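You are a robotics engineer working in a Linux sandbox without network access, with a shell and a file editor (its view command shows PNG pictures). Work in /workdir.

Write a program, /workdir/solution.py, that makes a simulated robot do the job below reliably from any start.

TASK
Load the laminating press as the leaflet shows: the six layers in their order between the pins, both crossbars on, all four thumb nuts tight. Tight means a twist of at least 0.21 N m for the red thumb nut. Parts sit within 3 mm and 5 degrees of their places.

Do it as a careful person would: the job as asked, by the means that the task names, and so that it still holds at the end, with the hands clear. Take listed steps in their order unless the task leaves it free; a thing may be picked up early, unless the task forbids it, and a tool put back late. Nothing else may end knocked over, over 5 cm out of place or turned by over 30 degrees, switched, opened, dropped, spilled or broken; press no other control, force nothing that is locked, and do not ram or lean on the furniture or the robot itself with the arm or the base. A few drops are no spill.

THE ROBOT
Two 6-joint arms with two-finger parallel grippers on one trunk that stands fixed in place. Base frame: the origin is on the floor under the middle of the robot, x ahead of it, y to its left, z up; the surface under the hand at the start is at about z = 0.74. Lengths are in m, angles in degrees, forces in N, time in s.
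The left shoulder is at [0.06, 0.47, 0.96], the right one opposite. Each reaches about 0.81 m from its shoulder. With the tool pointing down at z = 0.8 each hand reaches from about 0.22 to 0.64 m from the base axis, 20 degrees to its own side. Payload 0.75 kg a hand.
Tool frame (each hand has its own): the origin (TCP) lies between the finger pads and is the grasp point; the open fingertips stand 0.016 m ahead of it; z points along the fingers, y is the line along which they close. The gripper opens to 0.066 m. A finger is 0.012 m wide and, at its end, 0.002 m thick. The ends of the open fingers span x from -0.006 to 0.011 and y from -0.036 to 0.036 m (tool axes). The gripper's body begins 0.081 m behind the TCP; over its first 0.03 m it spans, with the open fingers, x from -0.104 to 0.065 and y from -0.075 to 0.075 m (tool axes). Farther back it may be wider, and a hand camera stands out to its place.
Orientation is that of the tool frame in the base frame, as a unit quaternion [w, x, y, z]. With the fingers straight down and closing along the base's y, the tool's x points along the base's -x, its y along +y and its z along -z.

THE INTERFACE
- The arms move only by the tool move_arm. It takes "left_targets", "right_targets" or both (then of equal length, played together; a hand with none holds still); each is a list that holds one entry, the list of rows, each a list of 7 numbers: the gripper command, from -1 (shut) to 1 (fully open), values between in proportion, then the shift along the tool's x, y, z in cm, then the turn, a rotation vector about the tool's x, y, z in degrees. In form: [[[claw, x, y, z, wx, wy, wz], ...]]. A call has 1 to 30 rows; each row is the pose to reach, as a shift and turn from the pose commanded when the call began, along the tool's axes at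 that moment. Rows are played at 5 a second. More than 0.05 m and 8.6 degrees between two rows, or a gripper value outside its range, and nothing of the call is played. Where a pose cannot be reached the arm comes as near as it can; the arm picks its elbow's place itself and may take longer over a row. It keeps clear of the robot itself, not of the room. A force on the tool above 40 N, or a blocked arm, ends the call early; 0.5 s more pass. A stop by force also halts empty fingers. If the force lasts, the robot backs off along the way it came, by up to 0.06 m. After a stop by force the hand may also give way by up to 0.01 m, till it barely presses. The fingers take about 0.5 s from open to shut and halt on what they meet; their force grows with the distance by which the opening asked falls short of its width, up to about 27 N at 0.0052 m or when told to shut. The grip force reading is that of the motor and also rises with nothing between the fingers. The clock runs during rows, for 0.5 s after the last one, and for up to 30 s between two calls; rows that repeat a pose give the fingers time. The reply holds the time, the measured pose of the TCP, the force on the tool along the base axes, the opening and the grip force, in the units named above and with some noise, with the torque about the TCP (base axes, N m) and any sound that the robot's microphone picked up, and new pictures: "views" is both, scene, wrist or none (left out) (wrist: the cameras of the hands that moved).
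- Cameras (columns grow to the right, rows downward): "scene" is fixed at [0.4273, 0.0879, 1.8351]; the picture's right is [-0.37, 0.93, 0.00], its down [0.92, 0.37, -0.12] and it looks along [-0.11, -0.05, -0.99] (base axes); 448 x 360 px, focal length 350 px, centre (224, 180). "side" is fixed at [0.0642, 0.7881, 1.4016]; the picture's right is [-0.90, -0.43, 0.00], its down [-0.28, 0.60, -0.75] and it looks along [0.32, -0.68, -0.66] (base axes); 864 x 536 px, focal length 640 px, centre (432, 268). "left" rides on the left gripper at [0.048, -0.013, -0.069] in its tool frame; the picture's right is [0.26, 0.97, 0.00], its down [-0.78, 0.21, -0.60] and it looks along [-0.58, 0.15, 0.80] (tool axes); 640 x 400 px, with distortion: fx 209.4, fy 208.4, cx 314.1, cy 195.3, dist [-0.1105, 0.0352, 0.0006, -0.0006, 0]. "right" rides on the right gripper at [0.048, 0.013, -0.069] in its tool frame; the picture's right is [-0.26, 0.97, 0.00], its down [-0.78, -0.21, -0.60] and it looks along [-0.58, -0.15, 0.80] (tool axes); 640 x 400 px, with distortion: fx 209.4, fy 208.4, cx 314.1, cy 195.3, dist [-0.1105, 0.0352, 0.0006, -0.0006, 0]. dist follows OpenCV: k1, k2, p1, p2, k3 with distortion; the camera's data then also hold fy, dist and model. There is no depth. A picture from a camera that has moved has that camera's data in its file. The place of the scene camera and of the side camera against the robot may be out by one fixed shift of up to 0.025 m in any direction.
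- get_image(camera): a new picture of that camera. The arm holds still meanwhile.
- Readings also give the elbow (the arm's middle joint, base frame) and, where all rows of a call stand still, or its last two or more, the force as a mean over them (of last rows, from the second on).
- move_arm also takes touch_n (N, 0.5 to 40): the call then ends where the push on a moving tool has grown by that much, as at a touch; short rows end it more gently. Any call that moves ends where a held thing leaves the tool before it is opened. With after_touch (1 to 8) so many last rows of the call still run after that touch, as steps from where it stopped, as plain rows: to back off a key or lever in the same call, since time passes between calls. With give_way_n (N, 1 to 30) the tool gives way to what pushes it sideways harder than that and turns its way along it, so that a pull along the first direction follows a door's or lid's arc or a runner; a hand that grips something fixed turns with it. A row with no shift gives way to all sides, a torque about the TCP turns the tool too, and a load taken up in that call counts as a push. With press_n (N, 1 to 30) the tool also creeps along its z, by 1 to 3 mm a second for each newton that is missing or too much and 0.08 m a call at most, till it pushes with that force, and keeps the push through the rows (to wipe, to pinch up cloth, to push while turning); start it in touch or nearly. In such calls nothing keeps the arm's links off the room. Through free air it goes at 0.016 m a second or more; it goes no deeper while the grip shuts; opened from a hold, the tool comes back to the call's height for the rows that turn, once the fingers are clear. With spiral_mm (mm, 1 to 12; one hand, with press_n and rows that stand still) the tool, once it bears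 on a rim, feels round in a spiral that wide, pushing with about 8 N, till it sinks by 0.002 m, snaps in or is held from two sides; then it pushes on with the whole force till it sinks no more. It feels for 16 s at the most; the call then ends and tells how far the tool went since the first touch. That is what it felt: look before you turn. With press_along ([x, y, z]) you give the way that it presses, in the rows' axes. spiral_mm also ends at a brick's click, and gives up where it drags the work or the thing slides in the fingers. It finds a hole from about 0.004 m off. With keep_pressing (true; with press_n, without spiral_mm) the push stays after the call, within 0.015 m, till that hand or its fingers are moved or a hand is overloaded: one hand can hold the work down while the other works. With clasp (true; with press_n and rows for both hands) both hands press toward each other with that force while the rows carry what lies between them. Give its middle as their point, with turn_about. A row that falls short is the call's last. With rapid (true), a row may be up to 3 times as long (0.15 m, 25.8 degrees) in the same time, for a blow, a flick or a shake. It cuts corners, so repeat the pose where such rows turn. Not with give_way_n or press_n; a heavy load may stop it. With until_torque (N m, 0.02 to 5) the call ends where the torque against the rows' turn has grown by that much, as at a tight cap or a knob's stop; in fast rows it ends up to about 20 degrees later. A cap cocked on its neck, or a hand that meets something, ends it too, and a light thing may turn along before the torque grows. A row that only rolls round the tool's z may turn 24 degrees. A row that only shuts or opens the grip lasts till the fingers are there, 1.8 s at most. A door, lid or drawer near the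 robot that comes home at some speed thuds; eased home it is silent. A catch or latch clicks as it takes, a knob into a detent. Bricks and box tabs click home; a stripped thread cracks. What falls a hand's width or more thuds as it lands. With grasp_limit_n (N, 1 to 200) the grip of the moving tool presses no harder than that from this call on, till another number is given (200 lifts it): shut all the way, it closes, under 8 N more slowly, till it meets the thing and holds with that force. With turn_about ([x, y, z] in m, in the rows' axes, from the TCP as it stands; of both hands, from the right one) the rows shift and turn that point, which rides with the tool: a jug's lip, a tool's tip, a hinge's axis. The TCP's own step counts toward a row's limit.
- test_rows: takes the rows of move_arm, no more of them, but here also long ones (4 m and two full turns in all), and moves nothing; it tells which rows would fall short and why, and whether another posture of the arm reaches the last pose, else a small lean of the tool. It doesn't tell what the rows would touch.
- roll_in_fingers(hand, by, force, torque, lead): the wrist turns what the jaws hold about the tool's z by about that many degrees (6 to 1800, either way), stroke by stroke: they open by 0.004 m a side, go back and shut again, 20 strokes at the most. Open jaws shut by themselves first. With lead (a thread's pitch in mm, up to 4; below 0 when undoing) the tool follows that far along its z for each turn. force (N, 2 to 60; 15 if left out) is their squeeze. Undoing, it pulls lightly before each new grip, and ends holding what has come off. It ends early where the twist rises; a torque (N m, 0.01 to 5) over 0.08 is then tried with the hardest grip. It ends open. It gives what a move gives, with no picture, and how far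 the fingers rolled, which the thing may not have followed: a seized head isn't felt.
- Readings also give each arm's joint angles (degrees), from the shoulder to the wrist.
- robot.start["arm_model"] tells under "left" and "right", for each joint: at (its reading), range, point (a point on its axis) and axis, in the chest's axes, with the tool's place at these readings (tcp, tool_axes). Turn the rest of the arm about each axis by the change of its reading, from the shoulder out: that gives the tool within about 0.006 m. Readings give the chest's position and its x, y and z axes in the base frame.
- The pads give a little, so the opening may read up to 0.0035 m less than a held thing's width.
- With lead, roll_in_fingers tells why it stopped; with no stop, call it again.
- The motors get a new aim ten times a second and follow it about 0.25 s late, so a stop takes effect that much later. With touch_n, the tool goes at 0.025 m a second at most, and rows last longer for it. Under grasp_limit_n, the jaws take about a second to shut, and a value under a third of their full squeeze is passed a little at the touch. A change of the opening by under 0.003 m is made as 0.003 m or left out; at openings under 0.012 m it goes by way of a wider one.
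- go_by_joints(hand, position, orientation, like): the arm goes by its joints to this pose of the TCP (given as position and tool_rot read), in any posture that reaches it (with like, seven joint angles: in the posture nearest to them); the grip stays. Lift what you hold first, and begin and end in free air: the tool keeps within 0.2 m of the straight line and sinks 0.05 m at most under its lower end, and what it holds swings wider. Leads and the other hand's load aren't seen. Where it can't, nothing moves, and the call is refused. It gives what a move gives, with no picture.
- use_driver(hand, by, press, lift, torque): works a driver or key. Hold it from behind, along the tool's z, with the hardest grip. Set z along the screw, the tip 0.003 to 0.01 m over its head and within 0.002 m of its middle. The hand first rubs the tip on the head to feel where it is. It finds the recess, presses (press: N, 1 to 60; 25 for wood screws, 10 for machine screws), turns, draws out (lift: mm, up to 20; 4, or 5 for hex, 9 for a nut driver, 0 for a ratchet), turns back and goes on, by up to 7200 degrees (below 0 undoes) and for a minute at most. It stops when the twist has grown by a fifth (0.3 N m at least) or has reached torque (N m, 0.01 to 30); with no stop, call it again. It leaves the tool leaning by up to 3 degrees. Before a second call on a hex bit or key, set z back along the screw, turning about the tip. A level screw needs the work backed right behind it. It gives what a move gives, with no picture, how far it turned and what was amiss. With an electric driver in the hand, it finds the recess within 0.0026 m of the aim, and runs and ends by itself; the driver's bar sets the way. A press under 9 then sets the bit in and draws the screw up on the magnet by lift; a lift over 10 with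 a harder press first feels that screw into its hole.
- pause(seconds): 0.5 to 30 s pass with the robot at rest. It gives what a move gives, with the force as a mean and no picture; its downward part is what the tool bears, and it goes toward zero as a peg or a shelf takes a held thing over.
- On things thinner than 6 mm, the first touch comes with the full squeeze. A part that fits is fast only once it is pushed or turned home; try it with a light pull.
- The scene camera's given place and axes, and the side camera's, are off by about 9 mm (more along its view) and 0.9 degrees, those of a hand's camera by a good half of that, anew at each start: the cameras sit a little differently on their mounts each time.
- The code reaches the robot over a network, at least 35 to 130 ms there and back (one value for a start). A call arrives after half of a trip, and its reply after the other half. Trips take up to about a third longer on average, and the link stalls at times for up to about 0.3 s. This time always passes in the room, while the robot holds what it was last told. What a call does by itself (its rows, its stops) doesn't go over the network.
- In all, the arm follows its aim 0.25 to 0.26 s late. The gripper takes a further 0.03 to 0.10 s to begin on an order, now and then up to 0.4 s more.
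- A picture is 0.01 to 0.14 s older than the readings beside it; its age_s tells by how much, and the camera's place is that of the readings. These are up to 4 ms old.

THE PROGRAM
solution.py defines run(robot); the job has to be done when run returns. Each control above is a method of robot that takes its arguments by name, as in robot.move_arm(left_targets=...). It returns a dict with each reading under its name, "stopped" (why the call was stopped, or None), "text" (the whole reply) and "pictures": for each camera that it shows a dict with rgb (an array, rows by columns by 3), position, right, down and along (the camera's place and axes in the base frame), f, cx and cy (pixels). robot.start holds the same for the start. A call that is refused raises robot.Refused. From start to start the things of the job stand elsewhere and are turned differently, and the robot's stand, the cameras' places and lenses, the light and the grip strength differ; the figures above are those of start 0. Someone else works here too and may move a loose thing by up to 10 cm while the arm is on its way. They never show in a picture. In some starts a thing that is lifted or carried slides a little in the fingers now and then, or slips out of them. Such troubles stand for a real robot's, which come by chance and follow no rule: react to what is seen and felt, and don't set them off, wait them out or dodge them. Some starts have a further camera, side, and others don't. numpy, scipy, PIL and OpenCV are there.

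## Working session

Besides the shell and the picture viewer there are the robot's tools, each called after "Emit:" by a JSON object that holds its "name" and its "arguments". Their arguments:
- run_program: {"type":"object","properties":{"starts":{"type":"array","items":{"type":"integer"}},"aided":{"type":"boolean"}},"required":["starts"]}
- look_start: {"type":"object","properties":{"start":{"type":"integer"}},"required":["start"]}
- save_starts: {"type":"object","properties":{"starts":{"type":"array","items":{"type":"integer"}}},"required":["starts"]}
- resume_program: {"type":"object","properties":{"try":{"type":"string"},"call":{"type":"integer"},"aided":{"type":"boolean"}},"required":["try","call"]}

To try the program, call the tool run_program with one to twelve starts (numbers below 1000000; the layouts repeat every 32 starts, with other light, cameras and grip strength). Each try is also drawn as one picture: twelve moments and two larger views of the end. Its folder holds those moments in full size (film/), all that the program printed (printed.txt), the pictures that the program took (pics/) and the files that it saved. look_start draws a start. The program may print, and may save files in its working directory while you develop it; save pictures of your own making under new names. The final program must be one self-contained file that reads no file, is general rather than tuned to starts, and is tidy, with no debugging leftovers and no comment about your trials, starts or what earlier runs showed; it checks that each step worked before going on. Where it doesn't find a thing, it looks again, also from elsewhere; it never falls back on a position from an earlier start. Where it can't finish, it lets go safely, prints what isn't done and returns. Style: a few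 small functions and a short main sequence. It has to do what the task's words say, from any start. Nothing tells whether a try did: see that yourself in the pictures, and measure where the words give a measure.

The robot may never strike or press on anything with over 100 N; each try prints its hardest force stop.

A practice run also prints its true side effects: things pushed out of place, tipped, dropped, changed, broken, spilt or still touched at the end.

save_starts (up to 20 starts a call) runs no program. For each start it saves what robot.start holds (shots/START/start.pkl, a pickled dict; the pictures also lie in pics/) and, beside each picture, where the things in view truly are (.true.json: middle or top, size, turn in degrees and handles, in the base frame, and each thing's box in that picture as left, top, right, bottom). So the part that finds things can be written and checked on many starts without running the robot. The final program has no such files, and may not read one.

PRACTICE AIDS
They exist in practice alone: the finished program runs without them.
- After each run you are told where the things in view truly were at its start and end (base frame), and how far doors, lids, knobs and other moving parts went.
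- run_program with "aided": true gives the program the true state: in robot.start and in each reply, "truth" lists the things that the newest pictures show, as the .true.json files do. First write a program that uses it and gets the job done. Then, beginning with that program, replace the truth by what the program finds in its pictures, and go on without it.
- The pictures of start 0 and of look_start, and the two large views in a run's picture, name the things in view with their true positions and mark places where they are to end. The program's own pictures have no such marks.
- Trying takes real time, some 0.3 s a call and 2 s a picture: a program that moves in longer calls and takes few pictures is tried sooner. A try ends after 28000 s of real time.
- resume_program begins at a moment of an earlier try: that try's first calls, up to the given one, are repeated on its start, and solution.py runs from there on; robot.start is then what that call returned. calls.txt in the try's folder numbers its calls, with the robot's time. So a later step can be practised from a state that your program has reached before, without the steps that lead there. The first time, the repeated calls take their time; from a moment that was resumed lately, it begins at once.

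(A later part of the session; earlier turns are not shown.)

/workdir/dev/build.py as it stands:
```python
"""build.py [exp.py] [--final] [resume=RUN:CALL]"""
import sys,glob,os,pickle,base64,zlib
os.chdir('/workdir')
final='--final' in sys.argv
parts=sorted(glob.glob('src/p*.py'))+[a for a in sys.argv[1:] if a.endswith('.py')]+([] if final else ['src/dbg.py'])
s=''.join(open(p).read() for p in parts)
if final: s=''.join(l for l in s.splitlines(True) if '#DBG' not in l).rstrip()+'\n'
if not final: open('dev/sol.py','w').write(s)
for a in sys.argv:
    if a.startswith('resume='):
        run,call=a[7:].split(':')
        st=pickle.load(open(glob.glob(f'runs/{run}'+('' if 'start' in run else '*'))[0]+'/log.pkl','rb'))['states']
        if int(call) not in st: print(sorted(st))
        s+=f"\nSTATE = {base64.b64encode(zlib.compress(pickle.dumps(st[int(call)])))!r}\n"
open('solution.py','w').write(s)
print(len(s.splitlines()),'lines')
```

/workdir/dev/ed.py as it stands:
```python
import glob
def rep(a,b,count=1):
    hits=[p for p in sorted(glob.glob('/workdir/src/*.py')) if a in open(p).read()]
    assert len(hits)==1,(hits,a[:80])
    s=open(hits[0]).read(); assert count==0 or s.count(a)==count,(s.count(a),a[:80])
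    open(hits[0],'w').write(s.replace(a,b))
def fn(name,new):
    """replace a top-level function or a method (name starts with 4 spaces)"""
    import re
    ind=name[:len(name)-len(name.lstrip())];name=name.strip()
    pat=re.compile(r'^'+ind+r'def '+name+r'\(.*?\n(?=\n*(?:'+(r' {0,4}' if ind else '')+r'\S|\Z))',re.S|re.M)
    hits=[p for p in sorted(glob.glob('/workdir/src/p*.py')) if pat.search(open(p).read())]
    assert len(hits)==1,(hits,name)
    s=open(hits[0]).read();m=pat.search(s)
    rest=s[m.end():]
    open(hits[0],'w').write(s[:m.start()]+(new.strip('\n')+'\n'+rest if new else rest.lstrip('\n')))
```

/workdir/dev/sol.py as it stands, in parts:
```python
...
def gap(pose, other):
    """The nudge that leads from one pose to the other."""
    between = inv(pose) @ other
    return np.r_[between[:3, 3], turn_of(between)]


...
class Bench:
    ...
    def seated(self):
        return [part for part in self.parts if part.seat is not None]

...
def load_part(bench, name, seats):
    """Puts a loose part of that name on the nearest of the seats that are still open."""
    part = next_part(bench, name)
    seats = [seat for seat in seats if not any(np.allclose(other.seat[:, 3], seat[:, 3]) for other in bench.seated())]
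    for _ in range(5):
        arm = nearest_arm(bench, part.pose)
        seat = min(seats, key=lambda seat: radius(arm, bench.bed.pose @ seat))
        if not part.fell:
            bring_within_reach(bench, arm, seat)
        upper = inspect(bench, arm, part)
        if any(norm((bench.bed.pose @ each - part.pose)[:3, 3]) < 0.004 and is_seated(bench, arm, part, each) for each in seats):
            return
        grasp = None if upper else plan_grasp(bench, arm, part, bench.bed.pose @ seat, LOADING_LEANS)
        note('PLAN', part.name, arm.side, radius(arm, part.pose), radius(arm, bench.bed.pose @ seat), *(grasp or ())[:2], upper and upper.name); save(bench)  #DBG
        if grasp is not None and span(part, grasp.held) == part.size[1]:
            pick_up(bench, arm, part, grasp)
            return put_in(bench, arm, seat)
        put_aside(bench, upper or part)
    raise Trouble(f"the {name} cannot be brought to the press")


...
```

View /workdir/pics/a.png

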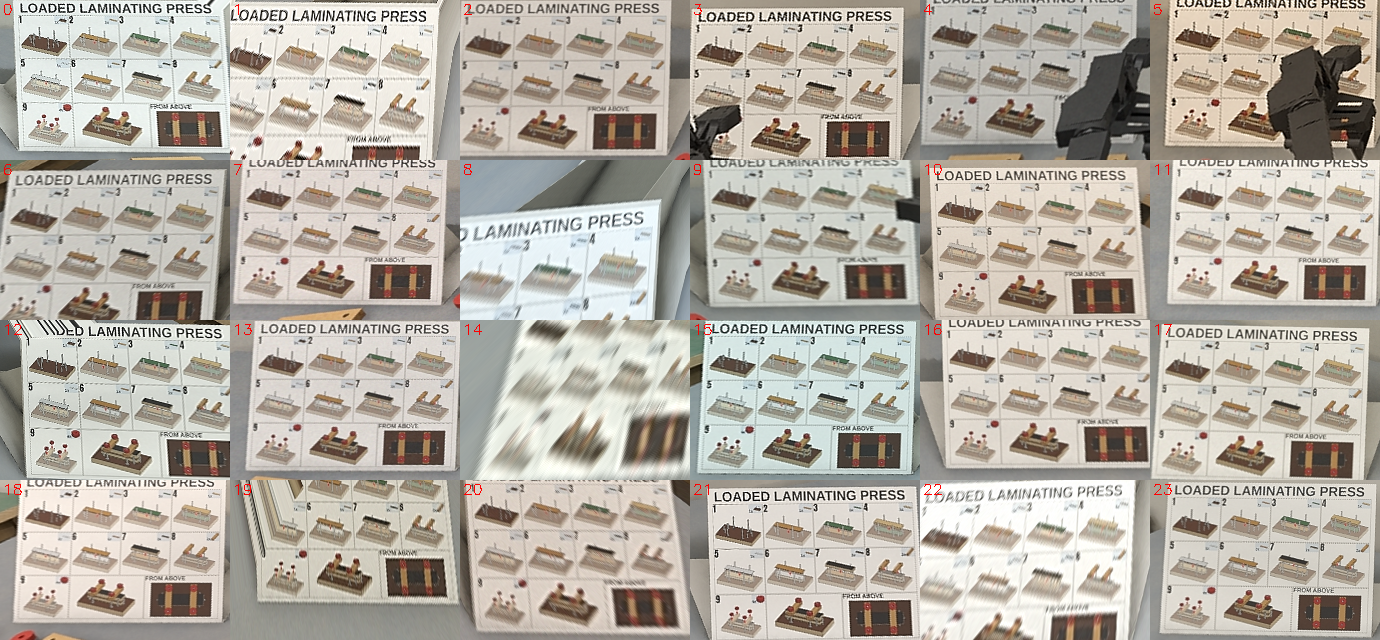

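Emit:
{"name": "run_program", "arguments": {"starts": [4,15,17,18,19,20,21,22,23,24,25,26], "aided": true}}

```text
start 4: the program ran to its end; ended at 2425 s after 950 calls; force stops 0; side effects: none; picture: runs/024_start4/film.png
truly, at the start (base frame, m): press bed middle [0.356, -0.141, 0.8], turned 178.0 degrees; cork pad middle [0.422, 0.266, 0.756], turned -65.0 degrees; green backing strip middle [0.278, -0.366, 0.755], turned -93.0 degrees; plywood core middle [0.296, 0.025, 0.747], turned -7.0 degrees; white laminate strip middle [0.278, 0.198, 0.755], turned -65.0 degrees; cork pad middle [0.443, -0.375, 0.756], turned -93.0 degrees; black caul middle [0.258, -0.345, 0.765], turned -97.0 degrees; beech crossbar middle [0.546, 0.003, 0.749], turned -90.0 degrees; beech crossbar middle [0.536, -0.203, 0.749], turned -89.0 degrees; red thumb nut middle [0.554, 0.256, 0.749], turned -163.0 degrees; red thumb nut middle [0.462, 0.059, 0.749], turned -163.0 degrees; red thumb nut middle [0.637, -0.322, 0.749], turned 55.0 degrees; red thumb nut middle [0.587, -0.434, 0.749], turned -30.0 degrees; batten rest middle [0.35, 0.232, 0.747], turned -65.0 degrees; batten rest middle [0.363, -0.371, 0.747], turned -93.0 degrees; leaflet middle [0.681, -0.063, 0.873], turned -92.0 degrees
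truly, at the end (base frame, m): press bed middle [0.321, -0.036, 0.8], turned -180.0 degrees; cork pad middle [0.321, -0.036, 0.796], turned 0.0 degrees; green backing strip middle [0.321, -0.036, 0.776], turned -180.0 degrees; plywood core middle [0.321, -0.036, 0.784], turned 0.0 degrees; white laminate strip middle [0.32, -0.035, 0.793], turned 0.0 degrees; cork pad middle [0.321, -0.036, 0.772], turned -180.0 degrees; black caul middle [0.32, -0.036, 0.807], turned -180.0 degrees; beech crossbar middle [0.376, -0.035, 0.825], turned -90.0 degrees; beech crossbar middle [0.265, -0.036, 0.825], turned -90.0 degrees; red thumb nut middle [0.296, 0.326, 0.749], turned -143.0 degrees; red thumb nut middle [0.266, 0.014, 0.851], turned -96.0 degrees; red thumb nut middle [0.637, -0.322, 0.749], turned 55.0 degrees; red thumb nut middle [0.629, -0.473, 0.749], turned -34.0 degrees
Stopped: the thumb nut does not go in. Not loaded: thumb nut, thumb nut, thumb nut. The thumb nuts are not all tight.

start 15: the program ran to its end; ended at 2162 s after 900 calls; force stops 0; side effects: none; picture: runs/024_start15/film.png
truly, at the start (base frame, m): press bed middle [0.377, 0.037, 0.8], turned -80.0 degrees; cork pad middle [0.423, 0.311, 0.756], turned -104.0 degrees; green backing strip middle [0.261, -0.265, 0.763], turned -81.0 degrees; plywood core middle [0.234, 0.091, 0.747], turned -92.0 degrees; white laminate strip middle [0.268, 0.35, 0.755], turned -104.0 degrees; cork pad middle [0.424, -0.238, 0.756], turned -81.0 degrees; black caul middle [0.322, -0.347, 0.761], turned -70.0 degrees; beech crossbar middle [0.545, 0.131, 0.749], turned -90.0 degrees; beech crossbar middle [0.519, -0.04, 0.749], turned -90.0 degrees; red thumb nut middle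 [0.53, 0.381, 0.749], turned 80.0 degrees; red thumb nut middle [0.525, 0.274, 0.749], turned -110.0 degrees; red thumb nut middle [0.528, -0.192, 0.749], turned -18.0 degrees; red thumb nut middle [0.625, -0.172, 0.749], turned -170.0 degrees; batten rest middle [0.345, -0.251, 0.747], turned -81.0 degrees; batten rest middle [0.346, 0.331, 0.747], turned -104.0 degrees
truly, at the end (base frame, m): press bed middle [0.373, 0.008, 0.8], turned -83.0 degrees; cork pad middle [0.373, 0.009, 0.772], turned -83.0 degrees; green backing strip middle [0.372, 0.008, 0.776], turned -83.0 degrees; plywood core middle [0.372, 0.009, 0.784], turned -83.0 degrees; white laminate strip middle [0.372, 0.008, 0.793], turned -83.0 degrees; cork pad middle [0.373, 0.008, 0.796], turned -84.0 degrees; black caul middle [0.373, 0.008, 0.807], turned -84.0 degrees; beech crossbar middle [0.366, 0.062, 0.825], turned 7.0 degrees; beech crossbar middle [0.378, -0.046, 0.825], turned 8.0 degrees; red thumb nut middle [0.316, 0.057, 0.851], turned 128.0 degrees; red thumb nut middle [0.509, 0.332, 0.749], turned -124.0 degrees; red thumb nut middle [0.528, -0.192, 0.749], turned -18.0 degrees; red thumb nut middle [0.625, -0.172, 0.749], turned -170.0 degrees
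Stopped: the thumb nut does not go in. Not loaded: thumb nut, thumb nut, thumb nut. The thumb nuts are not all tight.

start 17: the program ran to its end; ended at 2144 s after 862 calls; force stops 0; side effects: none; picture: runs/024_start17/film.png
truly, at the start (base frame, m): press bed middle [0.392, 0.024, 0.8], turned 85.0 degrees; cork pad middle [0.417, 0.286, 0.756], turned -93.0 degrees; green backing strip middle [0.272, -0.244, 0.763], turned -90.0 degrees; plywood core middle [0.256, 0.338, 0.763], turned 103.0 degrees; white laminate strip middle [0.258, 0.293, 0.755], turned -93.0 degrees; cork pad middle [0.437, -0.244, 0.756], turned -90.0 degrees; black caul middle [0.316, -0.335, 0.761], turned 94.0 degrees; beech crossbar middle [0.543, 0.149, 0.749], turned -78.0 degrees; beech crossbar middle [0.555, -0.017, 0.749], turned -106.0 degrees; red thumb nut middle [0.614, 0.313, 0.749], turned 137.0 degrees; red thumb nut middle [0.539, 0.309, 0.749], turned -105.0 degrees; red thumb nut middle [0.512, -0.153, 0.749], turned -106.0 degrees; red thumb nut middle [0.652, -0.255, 0.749], turned -90.0 degrees; batten rest middle [0.357, -0.243, 0.747], turned -90.0 degrees; batten rest middle [0.337, 0.289, 0.747], turned -93.0 degrees
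truly, at the end (base frame, m): press bed middle [0.388, -0.004, 0.8], turned 94.0 degrees; cork pad middle [0.388, -0.004, 0.772], turned -86.0 degrees; green backing strip middle [0.387, -0.004, 0.776], turned -86.0 degrees; plywood core middle [0.388, -0.004, 0.784], turned 94.0 degrees; white laminate strip middle [0.388, -0.004, 0.793], turned -86.0 degrees; cork pad middle [0.388, -0.004, 0.796], turned -86.0 degrees; black caul middle [0.387, -0.004, 0.807], turned 94.0 degrees; beech crossbar middle [0.384, 0.05, 0.825], turned 4.0 degrees; beech crossbar middle [0.392, -0.059, 0.825], turned 3.0 degrees; red thumb nut middle [0.502, 0.328, 0.749], turned -173.0 degrees; red thumb nut middle [0.334, 0.048, 0.851], turned 26.0 degrees; red thumb nut middle [0.341, -0.062, 0.851], turned 126.0 degrees; red thumb nut middle [0.652, -0.255, 0.749], turned -90.0 degrees
Stopped: the thumb nut does not go in. Not loaded: thumb nut, thumb nut. The thumb nuts are not all tight.

start 18: the program ran to its end; ended at 2319 s after 936 calls; force stops 0; side effects: none; picture: runs/024_start18/film.png
truly, at the start (base frame, m): press bed middle [0.449, 0.076, 0.8], turned -84.0 degrees; cork pad middle [0.486, 0.379, 0.756], turned -90.0 degrees; green backing strip middle [0.297, -0.228, 0.761], turned -85.0 degrees; plywood core middle [0.352, 0.455, 0.763], turned -99.0 degrees; white laminate strip middle [0.326, 0.38, 0.755], turned -90.0 degrees; cork pad middle [0.462, -0.213, 0.756], turned -85.0 degrees; black caul middle [0.264, -0.08, 0.758], turned -87.0 degrees; beech crossbar middle [0.576, 0.178, 0.749], turned -94.0 degrees; beech crossbar middle [0.577, 0.015, 0.749], turned -89.0 degrees; red thumb nut middle [0.562, 0.379,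 0.749], turned -85.0 degrees; red thumb nut middle [0.576, 0.293, 0.749], turned -78.0 degrees; red thumb nut middle [0.587, -0.125, 0.749], turned 147.0 degrees; red thumb nut middle [0.594, -0.224, 0.749], turned -91.0 degrees; batten rest middle [0.382, -0.22, 0.747], turned -85.0 degrees; batten rest middle [0.406, 0.379, 0.747], turned -90.0 degrees
truly, at the end (base frame, m): press bed middle [0.31, 0.01, 0.8], turned -78.0 degrees; cork pad middle [0.311, 0.011, 0.772], turned -78.0 degrees; green backing strip middle [0.311, 0.01, 0.776], turned -78.0 degrees; plywood core middle [0.311, 0.01, 0.784], turned 102.0 degrees; white laminate strip middle [0.31, 0.01, 0.793], turned -78.0 degrees; cork pad middle [0.311, 0.01, 0.796], turned -78.0 degrees; black caul middle [0.31, 0.01, 0.807], turned -78.0 degrees; beech crossbar middle [0.3, 0.064, 0.825], turned -167.0 degrees; beech crossbar middle [0.322, -0.043, 0.825], turned 12.0 degrees; red thumb nut middle [0.25, 0.053, 0.851], turned -84.0 degrees; red thumb nut middle [0.403, 0.369, 0.749], turned -81.0 degrees; red thumb nut middle [0.587, -0.125, 0.749], turned 147.0 degrees; red thumb nut middle [0.594, -0.224, 0.749], turned -91.0 degrees
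Stopped: the thumb nut does not go in. Not loaded: thumb nut, thumb nut, thumb nut. The thumb nuts are not all tight.

start 19: the program ran to its end; ended at 2276 s after 910 calls; force stops 0; side effects: none; picture: runs/024_start19/film.png
truly, at the start (base frame, m): press bed middle [0.415, 0.041, 0.8], turned 84.0 degrees; cork pad middle [0.52, 0.393, 0.756], turned -81.0 degrees; green backing strip middle [0.362, -0.242, 0.755], turned -83.0 degrees; plywood core middle [0.395, 0.385, 0.763], turned -69.0 degrees; white laminate strip middle [0.362, 0.369, 0.755], turned -81.0 degrees; cork pad middle [0.526, -0.221, 0.756], turned -83.0 degrees; black caul middle [0.396, -0.318, 0.765], turned 125.0 degrees; beech crossbar middle [0.608, 0.088, 0.749], turned 165.0 degrees; beech crossbar middle [0.635, -0.058, 0.749], turned -71.0 degrees; red thumb nut middle [0.664, 0.326, 0.749], turned -109.0 degrees; red thumb nut middle [0.558, 0.191, 0.749], turned -105.0 degrees; red thumb nut middle [0.539, -0.071, 0.749], turned -99.0 degrees; red thumb nut middle [0.658, -0.208, 0.749], turned -57.0 degrees; batten rest middle [0.441, 0.381, 0.747], turned -81.0 degrees; batten rest middle [0.446, -0.231, 0.747], turned -83.0 degrees
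truly, at the end (base frame, m): press bed middle [0.371, 0.015, 0.8], turned 85.0 degrees; cork pad middle [0.372, 0.015, 0.772], turned -95.0 degrees; green backing strip middle [0.372, 0.016, 0.776], turned -95.0 degrees; plywood core middle [0.372, 0.015, 0.784], turned -95.0 degrees; white laminate strip middle [0.371, 0.016, 0.793], turned -95.0 degrees; cork pad middle [0.371, 0.015, 0.796], turned -95.0 degrees; black caul middle [0.371, 0.015, 0.807], turned 85.0 degrees; beech crossbar middle [0.376, 0.07, 0.825], turned -5.0 degrees; beech crossbar middle [0.367, -0.039, 0.825], turned 175.0 degrees; red thumb nut middle [0.443, 0.374, 0.749], turned -127.0 degrees; red thumb nut middle [0.326, 0.074, 0.851], turned 30.0 degrees; red thumb nut middle [0.539, -0.071, 0.749], turned -99.0 degrees; red thumb nut middle [0.658, -0.208, 0.749], turned -57.0 degrees
Stopped: the thumb nut does not go in. Not loaded: thumb nut, thumb nut, thumb nut. The thumb nuts are not all tight.

start 20: the program ran to its end; ended at 2383 s after 976 calls; force stops 0; side effects: none; picture: runs/024_start20/film.png
truly, at the start (base frame, m): press bed middle [0.445, 0.08, 0.8], turned -91.0 degrees; cork pad middle [0.469, 0.367, 0.756], turned -96.0 degrees; green backing strip middle [0.315, -0.236, 0.755], turned -91.0 degrees; plywood core middle [0.308, 0.09, 0.747], turned 80.0 degrees; white laminate strip middle [0.31, 0.382, 0.755], turned -96.0 degrees; cork pad middle [0.48, -0.238, 0.756], turned -91.0 degrees; black caul middle [0.373, -0.263, 0.764], turned -110.0 degrees; beech crossbar middle [0.58, 0.124, 0.749], turned -80.0 degrees; beech crossbar middle [0.57, -0.034, 0.749], turned -106.0 degrees; red thumb nut middle [0.677, 0.224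, 0.749], turned -109.0 degrees; red thumb nut middle [0.592, 0.288, 0.749], turned -57.0 degrees; red thumb nut middle [0.559, -0.153, 0.749], turned -151.0 degrees; red thumb nut middle [0.556, -0.223, 0.749], turned 72.0 degrees; batten rest middle [0.4, -0.237, 0.747], turned -91.0 degrees; batten rest middle [0.39, 0.374, 0.747], turned -96.0 degrees
truly, at the end (base frame, m): press bed middle [0.352, 0.013, 0.8], turned -102.0 degrees; cork pad middle [0.352, 0.012, 0.772], turned -102.0 degrees; green backing strip middle [0.352, 0.013, 0.776], turned -102.0 degrees; plywood core middle [0.353, 0.013, 0.784], turned 78.0 degrees; white laminate strip middle [0.352, 0.013, 0.793], turned -102.0 degrees; cork pad middle [0.352, 0.012, 0.796], turned -102.0 degrees; black caul middle [0.352, 0.013, 0.807], turned -102.0 degrees; beech crossbar middle [0.365, 0.065, 0.825], turned 168.0 degrees; beech crossbar middle [0.342, -0.041, 0.825], turned -12.0 degrees; red thumb nut middle [0.677, 0.224, 0.749], turned -109.0 degrees; red thumb nut middle [0.315, 0.077, 0.851], turned 61.0 degrees; red thumb nut middle [0.359, -0.345, 0.749], turned -173.0 degrees; red thumb nut middle [0.292, -0.031, 0.851], turned 167.0 degrees
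Stopped: the thumb nut does not go in. Not loaded: thumb nut, thumb nut. The thumb nuts are not all tight.

start 21: the program ran to its end; ended at 2134 s after 887 calls; force stops 0; side effects: none; picture: runs/024_start21/film.png
truly, at the start (base frame, m): press bed middle [0.38, -0.06, 0.8], turned -73.0 degrees; cork pad middle [0.468, 0.224, 0.756], turned -87.0 degrees; green backing strip middle [0.305, -0.373, 0.755], turned -86.0 degrees; plywood core middle [0.296, 0.228, 0.763], turned -86.0 degrees; white laminate strip middle [0.308, 0.215, 0.755], turned -87.0 degrees; cork pad middle [0.47, -0.361, 0.756], turned -86.0 degrees; black caul middle [0.291, -0.446, 0.765], turned -80.0 degrees; beech crossbar middle [0.581, 0.05, 0.749], turned 73.0 degrees; beech crossbar middle [0.56, -0.144, 0.749], turned -81.0 degrees; red thumb nut middle [0.631, 0.239, 0.749], turned -88.0 degrees; red thumb nut middle [0.554, 0.198, 0.749], turned 178.0 degrees; red thumb nut middle [0.589, -0.258, 0.749], turned -16.0 degrees; red thumb nut middle [0.582, -0.358, 0.749], turned -67.0 degrees; batten rest middle [0.388, 0.22, 0.747], turned -87.0 degrees; batten rest middle [0.39, -0.367, 0.747], turned -86.0 degrees
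truly, at the end (base frame, m): press bed middle [0.347, -0.016, 0.8], turned -81.0 degrees; cork pad middle [0.347, -0.016, 0.796], turned -81.0 degrees; green backing strip middle [0.347, -0.017, 0.776], turned -81.0 degrees; plywood core middle [0.347, -0.016, 0.784], turned -81.0 degrees; white laminate strip middle [0.346, -0.016, 0.793], turned -81.0 degrees; cork pad middle [0.347, -0.017, 0.772], turned -81.0 degrees; black caul middle [0.347, -0.017, 0.807], turned 99.0 degrees; beech crossbar middle [0.339, 0.038, 0.825], turned 9.0 degrees; beech crossbar middle [0.355, -0.07, 0.825], turned 9.0 degrees; red thumb nut middle [0.631, 0.239, 0.749], turned -88.0 degrees; red thumb nut middle [0.289, 0.03, 0.851], turned -30.0 degrees; red thumb nut middle [0.384, -0.366, 0.749], turned -57.0 degrees; red thumb nut middle [0.306, -0.078, 0.851], turned 11.0 degrees
Stopped: the thumb nut does not go in. Not loaded: thumb nut, thumb nut. The thumb nuts are not all tight.

start 22: the program ran to its end; ended at 1993 s after 813 calls; force stops 0; side effects: none; picture: runs/024_start22/film.png
truly, at the start (base frame, m): press bed middle [0.355, 0.113, 0.8], turned -120.0 degrees; cork pad middle [0.416, 0.416, 0.756], turned -87.0 degrees; green backing strip middle [0.271, -0.227, 0.755], turned -69.0 degrees; plywood core middle [0.322, 0.433, 0.761], turned -77.0 degrees; white laminate strip middle [0.257, 0.407, 0.755], turned -87.0 degrees; cork pad middle [0.425, -0.168, 0.756], turned -69.0 degrees; black caul middle [0.3, -0.226, 0.765], turned -137.0 degrees; beech crossbar middle [0.532, 0.175, 0.749], turned -81.0 degrees; beech crossbar middle [0.535, 0.003, 0.749], turned -89.0 degrees; red thumb nut middle [0.509, 0.401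, 0.749], turned -66.0 degrees; red thumb nut middle [0.52, 0.327, 0.749], turned -73.0 degrees; red thumb nut middle [0.629, -0.115, 0.749], turned 159.0 degrees; red thumb nut middle [0.561, -0.299, 0.749], turned 104.0 degrees; batten rest middle [0.35, -0.196, 0.747], turned -69.0 degrees; batten rest middle [0.336, 0.412, 0.747], turned -87.0 degrees; leaflet middle [0.673, 0.19, 0.873], turned -91.0 degrees
truly, at the end (base frame, m): press bed middle [0.273, 0.029, 0.8], turned -100.0 degrees; cork pad middle [0.273, 0.029, 0.772], turned -100.0 degrees; green backing strip middle [0.274, 0.03, 0.776], turned -100.0 degrees; plywood core middle [0.274, 0.029, 0.784], turned -100.0 degrees; white laminate strip middle [0.273, 0.029, 0.793], turned -100.0 degrees; cork pad middle [0.273, 0.029, 0.796], turned -100.0 degrees; black caul middle [0.273, 0.03, 0.807], turned -100.0 degrees; beech crossbar middle [0.283, 0.083, 0.825], turned -10.0 degrees; beech crossbar middle [0.264, -0.024, 0.825], turned 170.0 degrees; red thumb nut middle [0.234, 0.092, 0.851], turned -54.0 degrees; red thumb nut middle [0.32, 0.397, 0.749], turned -82.0 degrees; red thumb nut middle [0.629, -0.115, 0.749], turned 159.0 degrees; red thumb nut middle [0.561, -0.299, 0.749], turned 104.0 degrees
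Stopped: the thumb nut does not go in. Not loaded: thumb nut, thumb nut, thumb nut. The thumb nuts are not all tight.

start 23: the program ran to its end; ended at 2032 s after 850 calls; force stops 0; side effects: none; picture: runs/024_start23/film.png
truly, at the start (base frame, m): press bed middle [0.423, 0.003, 0.8], turned -99.0 degrees; cork pad middle [0.475, 0.287, 0.756], turned -85.0 degrees; green backing strip middle [0.327, -0.278, 0.755], turned -104.0 degrees; plywood core middle [0.317, 0.303, 0.763], turned 52.0 degrees; white laminate strip middle [0.316, 0.273, 0.755], turned -85.0 degrees; cork pad middle [0.487, -0.318, 0.756], turned -104.0 degrees; black caul middle [0.341, -0.258, 0.765], turned -118.0 degrees; beech crossbar middle [0.584, 0.097, 0.749], turned -90.0 degrees; beech crossbar middle [0.576, -0.096, 0.749], turned -86.0 degrees; red thumb nut middle [0.558, 0.344, 0.749], turned -97.0 degrees; red thumb nut middle [0.578, 0.264, 0.749], turned -71.0 degrees; red thumb nut middle [0.596, -0.212, 0.749], turned -91.0 degrees; red thumb nut middle [0.655, -0.298, 0.749], turned -66.0 degrees; batten rest middle [0.409, -0.299, 0.747], turned -104.0 degrees; batten rest middle [0.395, 0.28, 0.747], turned -85.0 degrees
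truly, at the end (base frame, m): press bed middle [0.371, 0.005, 0.8], turned -117.0 degrees; cork pad middle [0.371, 0.005, 0.772], turned -117.0 degrees; green backing strip middle [0.37, 0.005, 0.776], turned -117.0 degrees; plywood core middle [0.371, 0.005, 0.784], turned -117.0 degrees; white laminate strip middle [0.37, 0.005, 0.793], turned -117.0 degrees; cork pad middle [0.37, 0.005, 0.796], turned -117.0 degrees; black caul middle [0.371, 0.004, 0.807], turned -117.0 degrees; beech crossbar middle [0.396, 0.054, 0.825], turned -27.0 degrees; beech crossbar middle [0.346, -0.045, 0.825], turned -27.0 degrees; red thumb nut middle [0.351, 0.077, 0.851], turned 25.0 degrees; red thumb nut middle [0.551, 0.306, 0.749], turned -84.0 degrees; red thumb nut middle [0.596, -0.212, 0.749], turned -91.0 degrees; red thumb nut middle [0.655, -0.298, 0.749], turned -66.0 degrees
Stopped: the thumb nut does not go in. Not loaded: thumb nut, thumb nut, thumb nut. The thumb nuts are not all tight.

start 24: the program ran to its end; ended at 2038 s after 837 calls; force stops 0; side effects: none; picture: runs/024_start24/film.png
truly, at the start (base frame, m): press bed middle [0.407, -0.075, 0.8], turned 81.0 degrees; cork pad middle [0.521, 0.273, 0.756], turned -80.0 degrees; green backing strip middle [0.37, -0.335, 0.755], turned -90.0 degrees; plywood core middle [0.426, 0.232, 0.761], turned 96.0 degrees; white laminate strip middle [0.363, 0.247, 0.755], turned -80.0 degrees; cork pad middle [0.535, -0.335, 0.756], turned -90.0 degrees; black caul middle [0.442, -0.414, 0.762], turned -98.0 degrees; beech crossbar middle [0.644, 0.044, 0.749], turned -99.0 degrees; beech crossbar middle [0.646, -0.147, 0.749], turned -102.0 degrees; red thumb nut middle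 [0.649, 0.218, 0.749], turned -95.0 degrees; red thumb nut middle [0.569, 0.056, 0.749], turned -115.0 degrees; red thumb nut middle [0.614, -0.268, 0.749], turned -80.0 degrees; red thumb nut middle [0.66, -0.327, 0.749], turned 56.0 degrees; batten rest middle [0.442, 0.26, 0.747], turned -80.0 degrees; batten rest middle [0.455, -0.335, 0.747], turned -90.0 degrees
truly, at the end (base frame, m): press bed middle [0.368, -0.003, 0.8], turned 90.0 degrees; cork pad middle [0.368, -0.003, 0.796], turned -90.0 degrees; green backing strip middle [0.369, -0.003, 0.776], turned -91.0 degrees; plywood core middle [0.368, -0.002, 0.784], turned 90.0 degrees; white laminate strip middle [0.368, -0.003, 0.793], turned -90.0 degrees; cork pad middle [0.369, -0.003, 0.772], turned -91.0 degrees; black caul middle [0.369, -0.003, 0.807], turned -90.0 degrees; beech crossbar middle [0.368, 0.053, 0.825], turned 180.0 degrees; beech crossbar middle [0.368, -0.058, 0.825], turned -1.0 degrees; red thumb nut middle [0.649, 0.218, 0.749], turned -95.0 degrees; red thumb nut middle [0.569, 0.056, 0.749], turned -115.0 degrees; red thumb nut middle [0.318, -0.057, 0.851], turned -15.0 degrees; red thumb nut middle [0.487, -0.333, 0.749], turned 36.0 degrees
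Stopped: the thumb nut does not go in. Not loaded: thumb nut, thumb nut, thumb nut. The thumb nuts are not all tight.

start 25: the program ran to its end; ended at 956 s after 293 calls; force stops 0; side effects: none; picture: runs/024_start25/film.png
truly, at the start (base frame, m): press bed middle [0.419, -0.091, 0.8], turned -94.0 degrees; cork pad middle [0.483, 0.204, 0.756], turned -93.0 degrees; green backing strip middle [0.317, -0.383, 0.755], turned -82.0 degrees; plywood core middle [0.293, 0.216, 0.763], turned -99.0 degrees; white laminate strip middle [0.323, 0.213, 0.755], turned -93.0 degrees; cork pad middle [0.481, -0.36, 0.756], turned -82.0 degrees; black caul middle [0.329, -0.342, 0.765], turned -40.0 degrees; beech crossbar middle [0.56, -0.029, 0.749], turned -93.0 degrees; beech crossbar middle [0.564, -0.19, 0.749], turned -101.0 degrees; red thumb nut middle [0.571, 0.182, 0.749], turned -79.0 degrees; red thumb nut middle [0.564, 0.124, 0.749], turned -154.0 degrees; red thumb nut middle [0.585, -0.297, 0.749], turned -110.0 degrees; red thumb nut middle [0.702, -0.327, 0.749], turned -141.0 degrees; batten rest middle [0.403, 0.208, 0.747], turned -93.0 degrees; batten rest middle [0.401, -0.371, 0.747], turned -82.0 degrees; leaflet middle [0.756, 0.031, 0.873], turned -106.0 degrees
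truly, at the end (base frame, m): press bed middle [0.404, -0.057, 0.8], turned -90.0 degrees; cork pad middle [0.483, 0.204, 0.756], turned -93.0 degrees; green backing strip middle [0.414, -0.27, 0.741], turned 8.0 degrees; plywood core middle [0.293, 0.216, 0.763], turned -99.0 degrees; white laminate strip middle [0.323, 0.213, 0.755], turned -93.0 degrees; cork pad middle [0.404, -0.058, 0.772], turned -90.0 degrees; black caul middle [0.364, -0.542, 0.749], turned 1.0 degrees; beech crossbar middle [0.56, -0.029, 0.749], turned -93.0 degrees; beech crossbar middle [0.602, -0.401, 0.749], turned -119.0 degrees; red thumb nut middle [0.571, 0.182, 0.749], turned -79.0 degrees; red thumb nut middle [0.564, 0.124, 0.749], turned -154.0 degrees; red thumb nut middle [0.585, -0.297, 0.749], turned -110.0 degrees; red thumb nut middle [0.702, -0.327, 0.749], turned -141.0 degrees
Stopped: the green backing strip cannot be gripped. Not loaded: green backing strip, plywood core, white laminate strip, cork pad, black caul, crossbar, crossbar, thumb nut, thumb nut, thumb nut, thumb nut. The thumb nuts are not all tight.

start 26: the program ran to its end; ended at 2242 s after 897 calls; force stops 0; side effects: none; picture: runs/024_start26/film.png
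truly, at the start (base frame, m): press bed middle [0.351, -0.023, 0.8], turned 6.0 degrees; cork pad middle [0.421, 0.331, 0.756], turned -104.0 degrees; green backing strip middle [0.263, -0.238, 0.755], turned -94.0 degrees; plywood core middle [0.292, 0.218, 0.756], turned -104.0 degrees; white laminate strip middle [0.266, 0.371, 0.755], turned -104.0 degrees; cork pad middle [0.427, -0.251, 0.756], turned -94.0 degrees; black caul middle [0.29, -0.233, 0.765], turned 149.0 degrees; beech crossbar middle [0.527, 0.14, 0.749], turned -91.0 degrees; beech crossbar middle [0.528, -0.016, 0.749], turned -87.0 degrees; red thumb nut middle [0.601, 0.327, 0.749], turned -62.0 degrees; red thumb nut middle [0.434, 0.161, 0.749], turned -83.0 degrees; red thumb nut middle [0.521, -0.205, 0.749], turned -90.0 degrees; red thumb nut middle [0.584, -0.258, 0.749], turned -177.0 degrees; batten rest middle [0.348, -0.244, 0.747], turned -94.0 degrees; batten rest middle [0.343, 0.351, 0.747], turned -104.0 degrees; leaflet middle [0.69, 0.002, 0.873], turned -99.0 degrees
truly, at the end (base frame, m): press bed middle [0.351, -0.023, 0.8], turned 6.0 degrees; cork pad middle [0.351, -0.023, 0.772], turned 6.0 degrees; green backing strip middle [0.351, -0.023, 0.776], turned -174.0 degrees; plywood core middle [0.35, -0.023, 0.784], turned 6.0 degrees; white laminate strip middle [0.35, -0.024, 0.793], turned 6.0 degrees; cork pad middle [0.351, -0.024, 0.796], turned -174.0 degrees; black caul middle [0.35, -0.024, 0.807], turned -174.0 degrees; beech crossbar middle [0.296, -0.029, 0.825], turned -84.0 degrees; beech crossbar middle [0.405, -0.018, 0.825], turned -84.0 degrees; red thumb nut middle [0.378, 0.33, 0.749], turned -84.0 degrees; red thumb nut middle [0.291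, 0.02, 0.851], turned -19.0 degrees; red thumb nut middle [0.301, -0.079, 0.851], turned 122.0 degrees; red thumb nut middle [0.584, -0.258, 0.749], turned -177.0 degrees
Stopped: the thumb nut does not go in. Not loaded: thumb nut, thumb nut. The thumb nuts are not all tight.
```

```bash
cd /workdir; grep -n "PLAN thumb" runs/024_start24/trace.txt | head -2; awk '/PLAN thumb/{f=1} f' runs/024_start24/trace.txt | cut -c1-150 | head -60; echo; awk '/PLAN thumb/{f=1} f' runs/023_start2/trace.txt | cut -c1-150 | head -18
```

```text
176:344 v78: PLAN thumb nut right 0.589 0.484 0.56 <0.0015 0.0009 0.0062 y-150.0 t6.0> None
192:371 v85: PLAN thumb nut right 0.617 0.484 1.12 <0.0004 0.0001 0.0064 y-165.0 t12.0> None
344 v78: PLAN thumb nut right 0.589 0.484 0.56 <0.0015 0.0009 0.0062 y-150.0 t6.0> None
348 v79:   near [0.19 -2.07 2.55 0.30 -0.0163 0.] 0.973 [([0.614, -0.268, 0.749], -80.0, 0)]
349 v79:   at [0.0787 -0.48 -0.57 -0.0276 0.21 0.0108]
353 v80:   watch [0.0509 -0.0909 0.46 0.0471 0.16 0.] 0.903 0.0289
356 v81:   watch [-0.001 0.0034 0.011 -0.0556 0.0492 -0.] 0.903 0.0289
356 v81:   bed [-0.21 0.47 -0.39 0.0062 0.12 -0.0657] 0.849
358 v82:   watch [0.0085 0.0075 0.0031 -0.0416 0.0615 0.] 0.887 0.0289
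358 v82:   bed [-0.16 -0.16 -0.28 -0.0757 0.17 -0.0151] 0.842
360 v82:   entered [0.11 0.42 -0.39 0.056 0.23 -0.0528]
361 v82:   wiggled [-0.62 0.29 4.27 -0.36 -0.30 -0.0334]
362 v83:   watch [-0.0584 -0.0162 0.018 0.0975 -0.36 -0.] 0.936 0.0289
362 v83:   depth 12.1
363 v83:   low [-0.38 0.43 -1.56 -0.16 0.0171 -0.0476]
369 v84:   bed [-0.35 -0.34 -0.48 -0.0353 0.085 -0.0315] 0.906
369 v84: SEATED thumb nut [-0.21 0.28 -0.0901 0.0276 0.0008 0.0033] 0.934 0.922 [([0.318, -0.058, 0.851], 109.0, 0)]
371 v85:   measure thumb nut <0.6700 -0.3060 0.7580 y0.0 t0.0> 0.805 <0.6722 -0.3044 0.7556 y-0.0 t0.2> 0.963 <0.6720 -0.3045 0.7558 y-0.0 t2.8> 0.963
371 v85: PLAN thumb nut right 0.617 0.484 1.12 <0.0004 0.0001 0.0064 y-165.0 t12.0> None
375 v86:   near [-0.50 -1.83 2.98 0.25 0.15 -0.] 0.973 [([0.66, -0.327, 0.749], 56.0, 0)]
377 v86:   at [-1.30 -0.0195 -1.24 0.0082 -0.35 0.0637]
381 v87:   watch [-0.57 -0.23 0.61 -0.24 0.58 0.] 0.986 0.0311
384 v88:   watch [-0.0424 0.0183 0.0589 -0.0296 0.11 -0.] 0.958 0.0311
384 v88:   bed [0.57 0.39 -0.28 -0.0761 0.0959 0.11] 0.965
386 v89:   watch [-0.0359 -0.0088 0.0334 0.0082 0.0642 -0.] 0.986 0.0311
386 v89:   bed [-0.12 -0.0954 -0.62 -0.0567 0.15 -0.0348] 0.993
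389 v89:   entered [-1.85 0.71 -8.03 0.22 0.39 0.0299]
390 v89:   wiggled [-0.16 0.0275 -7.59 0.21 0.93 0.15]
391 v90:   watch [0.16 0.0015 0.89 0.20 -0.57 -0.] 0.957 0.0307
391 v90:   depth -0.4
393 v91:   watch [-0.0672 -0.0127 0.0771 0.22 0.0956 -0.] 0.959 0.0307
393 v91:   bed [0.16 0.56 -0.62 -0.0389 0.12 0.12] 0.968
394 v91:   entered [-0.0745 0.0229 -8.31 0.0797 0.69 -0.038]
395 v91:   wiggled [0.50 -0.14 -7.94 0.47 1.03 0.0018]
396 v92:   watch [-0.0185 -0.0514 0.79 0.31 -0.26 -0.] 0.958 0.0307
396 v92:   depth -0.587
398 v93:   watch [0.055 0.0186 -0.063 0.23 -0.11 -0.] 0.986 0.0307
398 v93:   bed [-0.0354 -0.12 -0.59 -0.0439 0.13 -0.0374] 0.976
401 v93:   entered [-1.21 0.0076 -8.24 0.0759 0.59 0.0662]
402 v93:   wiggled [0.72 -0.40 -8.12 0.17 1.03 -0.0366]
403 v94:   watch [0.14 0.0161 0.81 0.0938 -0.44 0.] 0.958 0.0307
403 v94:   depth -0.745
405 v95:   watch [0.0253 0.0033 -0.0225 0.0123 -0.0233 -0.] 0.958 0.0307
405 v95:   bed [-0.37 -0.12 -0.59 -0.0302 0.14 -0.0349] 0.986
407 v95:   entered [-1.02 0.53 -8.31 0.0773 0.46 -0.20]
408 v95:   wiggled [0.81 0.16 -7.36 0.49 0.93 -0.0442]
409 v96:   watch [0.21 0.0363 1.39 0.0724 -0.17 0.] 0.931 0.0307
409 v96:   depth -0.596
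411 v97:   watch [0.20 0.0429 -0.22 0.18 -0.33 -0.] 0.945 0.0307
411 v97:   bed [0.34 -0.042 -0.69 0.19 0.16 -0.0891] 0.972
414 v97:   entered [-1.31 0.0928 -7.50 -0.0398 0.34 -0.10]
415 v97:   wiggled [0.0789 0.41 -6.17 0.49 0.81 -0.13]
416 v98:   watch [0.67 0.19 2.34 0.41 0.28 -0.] 0.972 0.0303
416 v98:   depth -0.573
418 v99:   watch [0.0086 -0.0175 0.0164 0.11 0.0785 -0.] 0.972 0.0303
418 v99:   bed [-0.28 0.0011 -0.72 -0.05 0.16 0.0192] 0.961
420 v99:   entered [-1.00 0.74 -8.40 -0.0287 0.33 0.0855]
421 v99:   wiggled [0.24 0.42 -7.21 0.15 0.75 -0.0699]
422 v100:   watch [0.39 0.0731 1.80 0.0129 -0.066 -0.] 0.985 0.0296
422 v100:   depth -0.946
422 v100: TROUBLE the thumb nut does not go in
433 v101: scene bed <0.3778 0.0177 0.7742 y89.4 t0.0> 0.348 0.737

315 v75: PLAN thumb nut left 0.5277 0.5126 0 <0.0029 -0.0008 0.0060 y165.0 t0.0> <0.0029 -0.0008 0.0060 y165.0 t0.0> 0.046 None
319 v76:   near [1.08 1.41 1.71 0.17 -0.35 -0.] 0.9425 [([0.56, 0.288, 0.749], -54.0, 0)]
320 v76:   at [0.35 0.46 -0.032 -0.0082 0.19 -0.0275]
324 v77:   watch [0.0003 0.33 -0.0213 -0.47 -0.39 -0.] 0.8919 0.0306
327 v78:   watch [-0.28 0.0195 0.56 0.65 0.75 0.] 0.9076 0.0303
327 v78:   bed [-0.44 -0.37 -0.20 -0.19 0.0213 0.0457] 0.8964
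329 v79:   watch [-0.0588 -0.0005 0.0401 0.14 -0.22 -0.] 0.9076 0.0303
329 v79:   bed [0.20 -0.0622 -0.20 -0.074 0.12 -0.0314] 0.8839
331 v79:   entered [-0.13 0.17 -0.53 -0.18 0.14 -0.14]
332 v79:   wiggled [-0.38 -0.38 3.53 -0.0958 -0.0761 -0.20]
333 v80:   watch [0.16 -0.0282 -0.15 0.10 0.50 0.] 0.9266 0.0299
333 v80:   depth 11.6
334 v80:   low [-1.26 0.25 -1.90 -0.0562 -0.28 0.30]
340 v81:   bed [-0.0413 0.28 -0.35 0.0762 -0.11 -0.0569] 0.9329
340 v81: SEATED thumb nut [0.27 -0.58 -0.0371 -0.0008 -0.009 -0.0019] 0.8923 0.9202 [([0.296, 0.016, 0.851], 110.0, 0)]
346 v82:   measure thumb nut <0.6970 -0.2730 0.7580 y0.0 t0.0> 0.7246 <0.6995 -0.2714 0.7549 y-0.2 t0.1> 1 <0.6997 -0.2713 0.7544 y-0.1 t1.5> 1 [([0.6
346 v82:   measure thumb nut <0.6370 -0.2661 0.7556 y0.0 t0.0> 0.805 <0.6380 -0.2643 0.7545 y0.0 t0.1> 0.9654 <0.6380 -0.2643 0.7541 y0.0 t2.0> 0.9653
346 v82: PLAN thumb nut right 0.6109 0.4837 0.88 <-0.0047 0.0027 0.0051 y-30.0 t12.0> <-0.0047 0.0027 0.0051 y-30.0 t12.0> 0.046 None
```

```bash
cd /workdir && python3 - <<'P'
import sys; sys.path.insert(0,'dev')
from ed import *
rep("if not any(np.allclose(other.seat[:, 3], seat[:, 3]) for other in bench.seated())]","if all(norm(gap(seat, other.seat)[:3]) > 0.02 for other in bench.seated() if other.name == name)]")
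P
python3 dev/build.py; cat dev/tr.sh; dev/tr.sh 024_start25 "" 170 | head -50; for d in runs/024_*; do echo -n "$(basename $d): "; grep -h "TROUBLE" $d/trace.txt | grep -v "nut does not go in" | cut -c1-70 | head -3 | tr '\n' ';'; echo; done
```

```text
1538 lines
#!/bin/bash
# tr.sh RUN [pattern]
grep -E "${2:-SEATED|PLAN|DRAG|TEXT|ASIDE|cpu|TROUBLE|SCREWED|Error|Trouble}" /workdir/runs/$1/trace.txt | cut -c1-${3:-170}
43 v15: PLAN cork pad right 0.438 0.525 0 <0.0030 0.0000 0.0070 y180.0 t0.0> None
68 v21: SEATED cork pad [-0.22 0.0013 -0.35 -0.0517 0.0224 0.0201] 0.95 0.963 [([0.418, -0.091, 0.772], -94.0, 0)]
70 v22: PLAN green backing strip right 0.275 0.525 black caul
72 v23: ASIDE black caul right <0.3600 -0.5600 0.7580 y0.0 t0.0> 0 <-0.0030 0.0000 0.0060 y-0.0 t0.0>
89 v25: PLAN green backing strip right 0.275 0.525 0.88 <-0.0054 0.0000 0.0091 y-0.0 t12.0> None
101 v27:   TEXT move_arm heard: thud | stopped in row 24 (right hand): the held thing left the tool; the commanded pose is now the measured one
101 v27: TROUBLE the right arm was stopped on its way
112 v31: PLAN green backing strip right 0.41 0.525 None
119 v34: ASIDE green backing strip right <0.5720 -0.4760 0.7420 y60.0 t0.0>
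138 v36: DRAGGED right [-0.0109 0.0406 0.] <0.4210 -0.1089 0.7705 y85.5 t0.0> <0.4073 -0.0749 0.7705 y88.9 t0.0> -0.0373
145 v39: PLAN green backing strip right 0.41 0.54 None
152 v42: ASIDE green backing strip right <0.5700 -0.4760 0.7420 y60.0 t0.0>
154 v43: ASIDE crossbar right <0.6000 -0.4220 0.7580 y60.0 t0.0> 0 <0.0030 0.0000 0.0060 y180.0 t0.0>
175 v47: PLAN green backing strip right 0.41 0.54 None
182 v50: ASIDE green backing strip right <0.5880 -0.5380 0.7420 y0.0 t0.0>
182 v50: TROUBLE the green backing strip cannot be gripped
193 v54: PLAN green backing strip right 0.409 0.54 None
200 v57: ASIDE green backing strip right <0.5880 -0.5480 0.7420 y0.0 t0.0>
200 v57: TROUBLE the green backing strip cannot be gripped
211 v61: PLAN green backing strip right 0.41 0.54 None
218 v64: ASIDE green backing strip right <0.5880 -0.5460 0.7420 y0.0 t0.0>
218 v64: TROUBLE the green backing strip cannot be gripped
229 v68: PLAN green backing strip right 0.409 0.54 None
236 v71: ASIDE green backing strip right <0.5880 -0.5480 0.7420 y0.0 t0.0>
236 v71: TROUBLE the green backing strip cannot be gripped
247 v75: PLAN green backing strip right 0.409 0.54 None
254 v78: ASIDE green backing strip right <0.5880 -0.5460 0.7420 y0.0 t0.0>
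254 v78: TROUBLE the green backing strip cannot be gripped
265 v82: PLAN green backing strip right 0.41 0.54 None
272 v85: ASIDE green backing strip right <0.5880 -0.5480 0.7420 y0.0 t0.0>
272 v85: TROUBLE the green backing strip cannot be gripped
283 v89: PLAN green backing strip right 0.41 0.54 None
290 v92: ASIDE green backing strip right <0.5880 -0.5460 0.7420 y0.0 t0.0>
290 v92: TROUBLE the green backing strip cannot be gripped
293 v92: cpu 227
024_start15: 268 v67: TROUBLE the left arm was stopped on its way;
024_start17: 300 v72: TROUBLE the crossbar has slipped;551 v134: TROUBLE the thumb nut is not where it was;
024_start18: 
024_start19: 254 v63: TROUBLE the crossbar is not where it was;312 v73: TROUBLE the fingers missed the crossbar;
024_start20: 203 v46: TROUBLE the left arm was stopped on its way;
024_start21: 167 v43: TROUBLE the white laminate strip is not where it was;
024_start22: 300 v72: TROUBLE the left arm was stopped on its way;618 v159: TROUBLE the thumb nut is not where it was;
024_start23: 220 v56: TROUBLE the black caul is not where it was;
024_start24: 704 v171: TROUBLE the thumb nut is not where it was;
024_start25: 101 v27: TROUBLE the right arm was stopped on its way;182 v50: TROUBLE the green backing strip cannot be gripped;200 v57: TROUBLE the green backing strip cannot be gripped;
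024_start26: 
024_start4: 282 v52: TROUBLE the left arm was stopped on its way;310 v59: TROUBLE the left arm was stopped on its way;504 v108: TROUBLE the thumb nut is not where it was;
```

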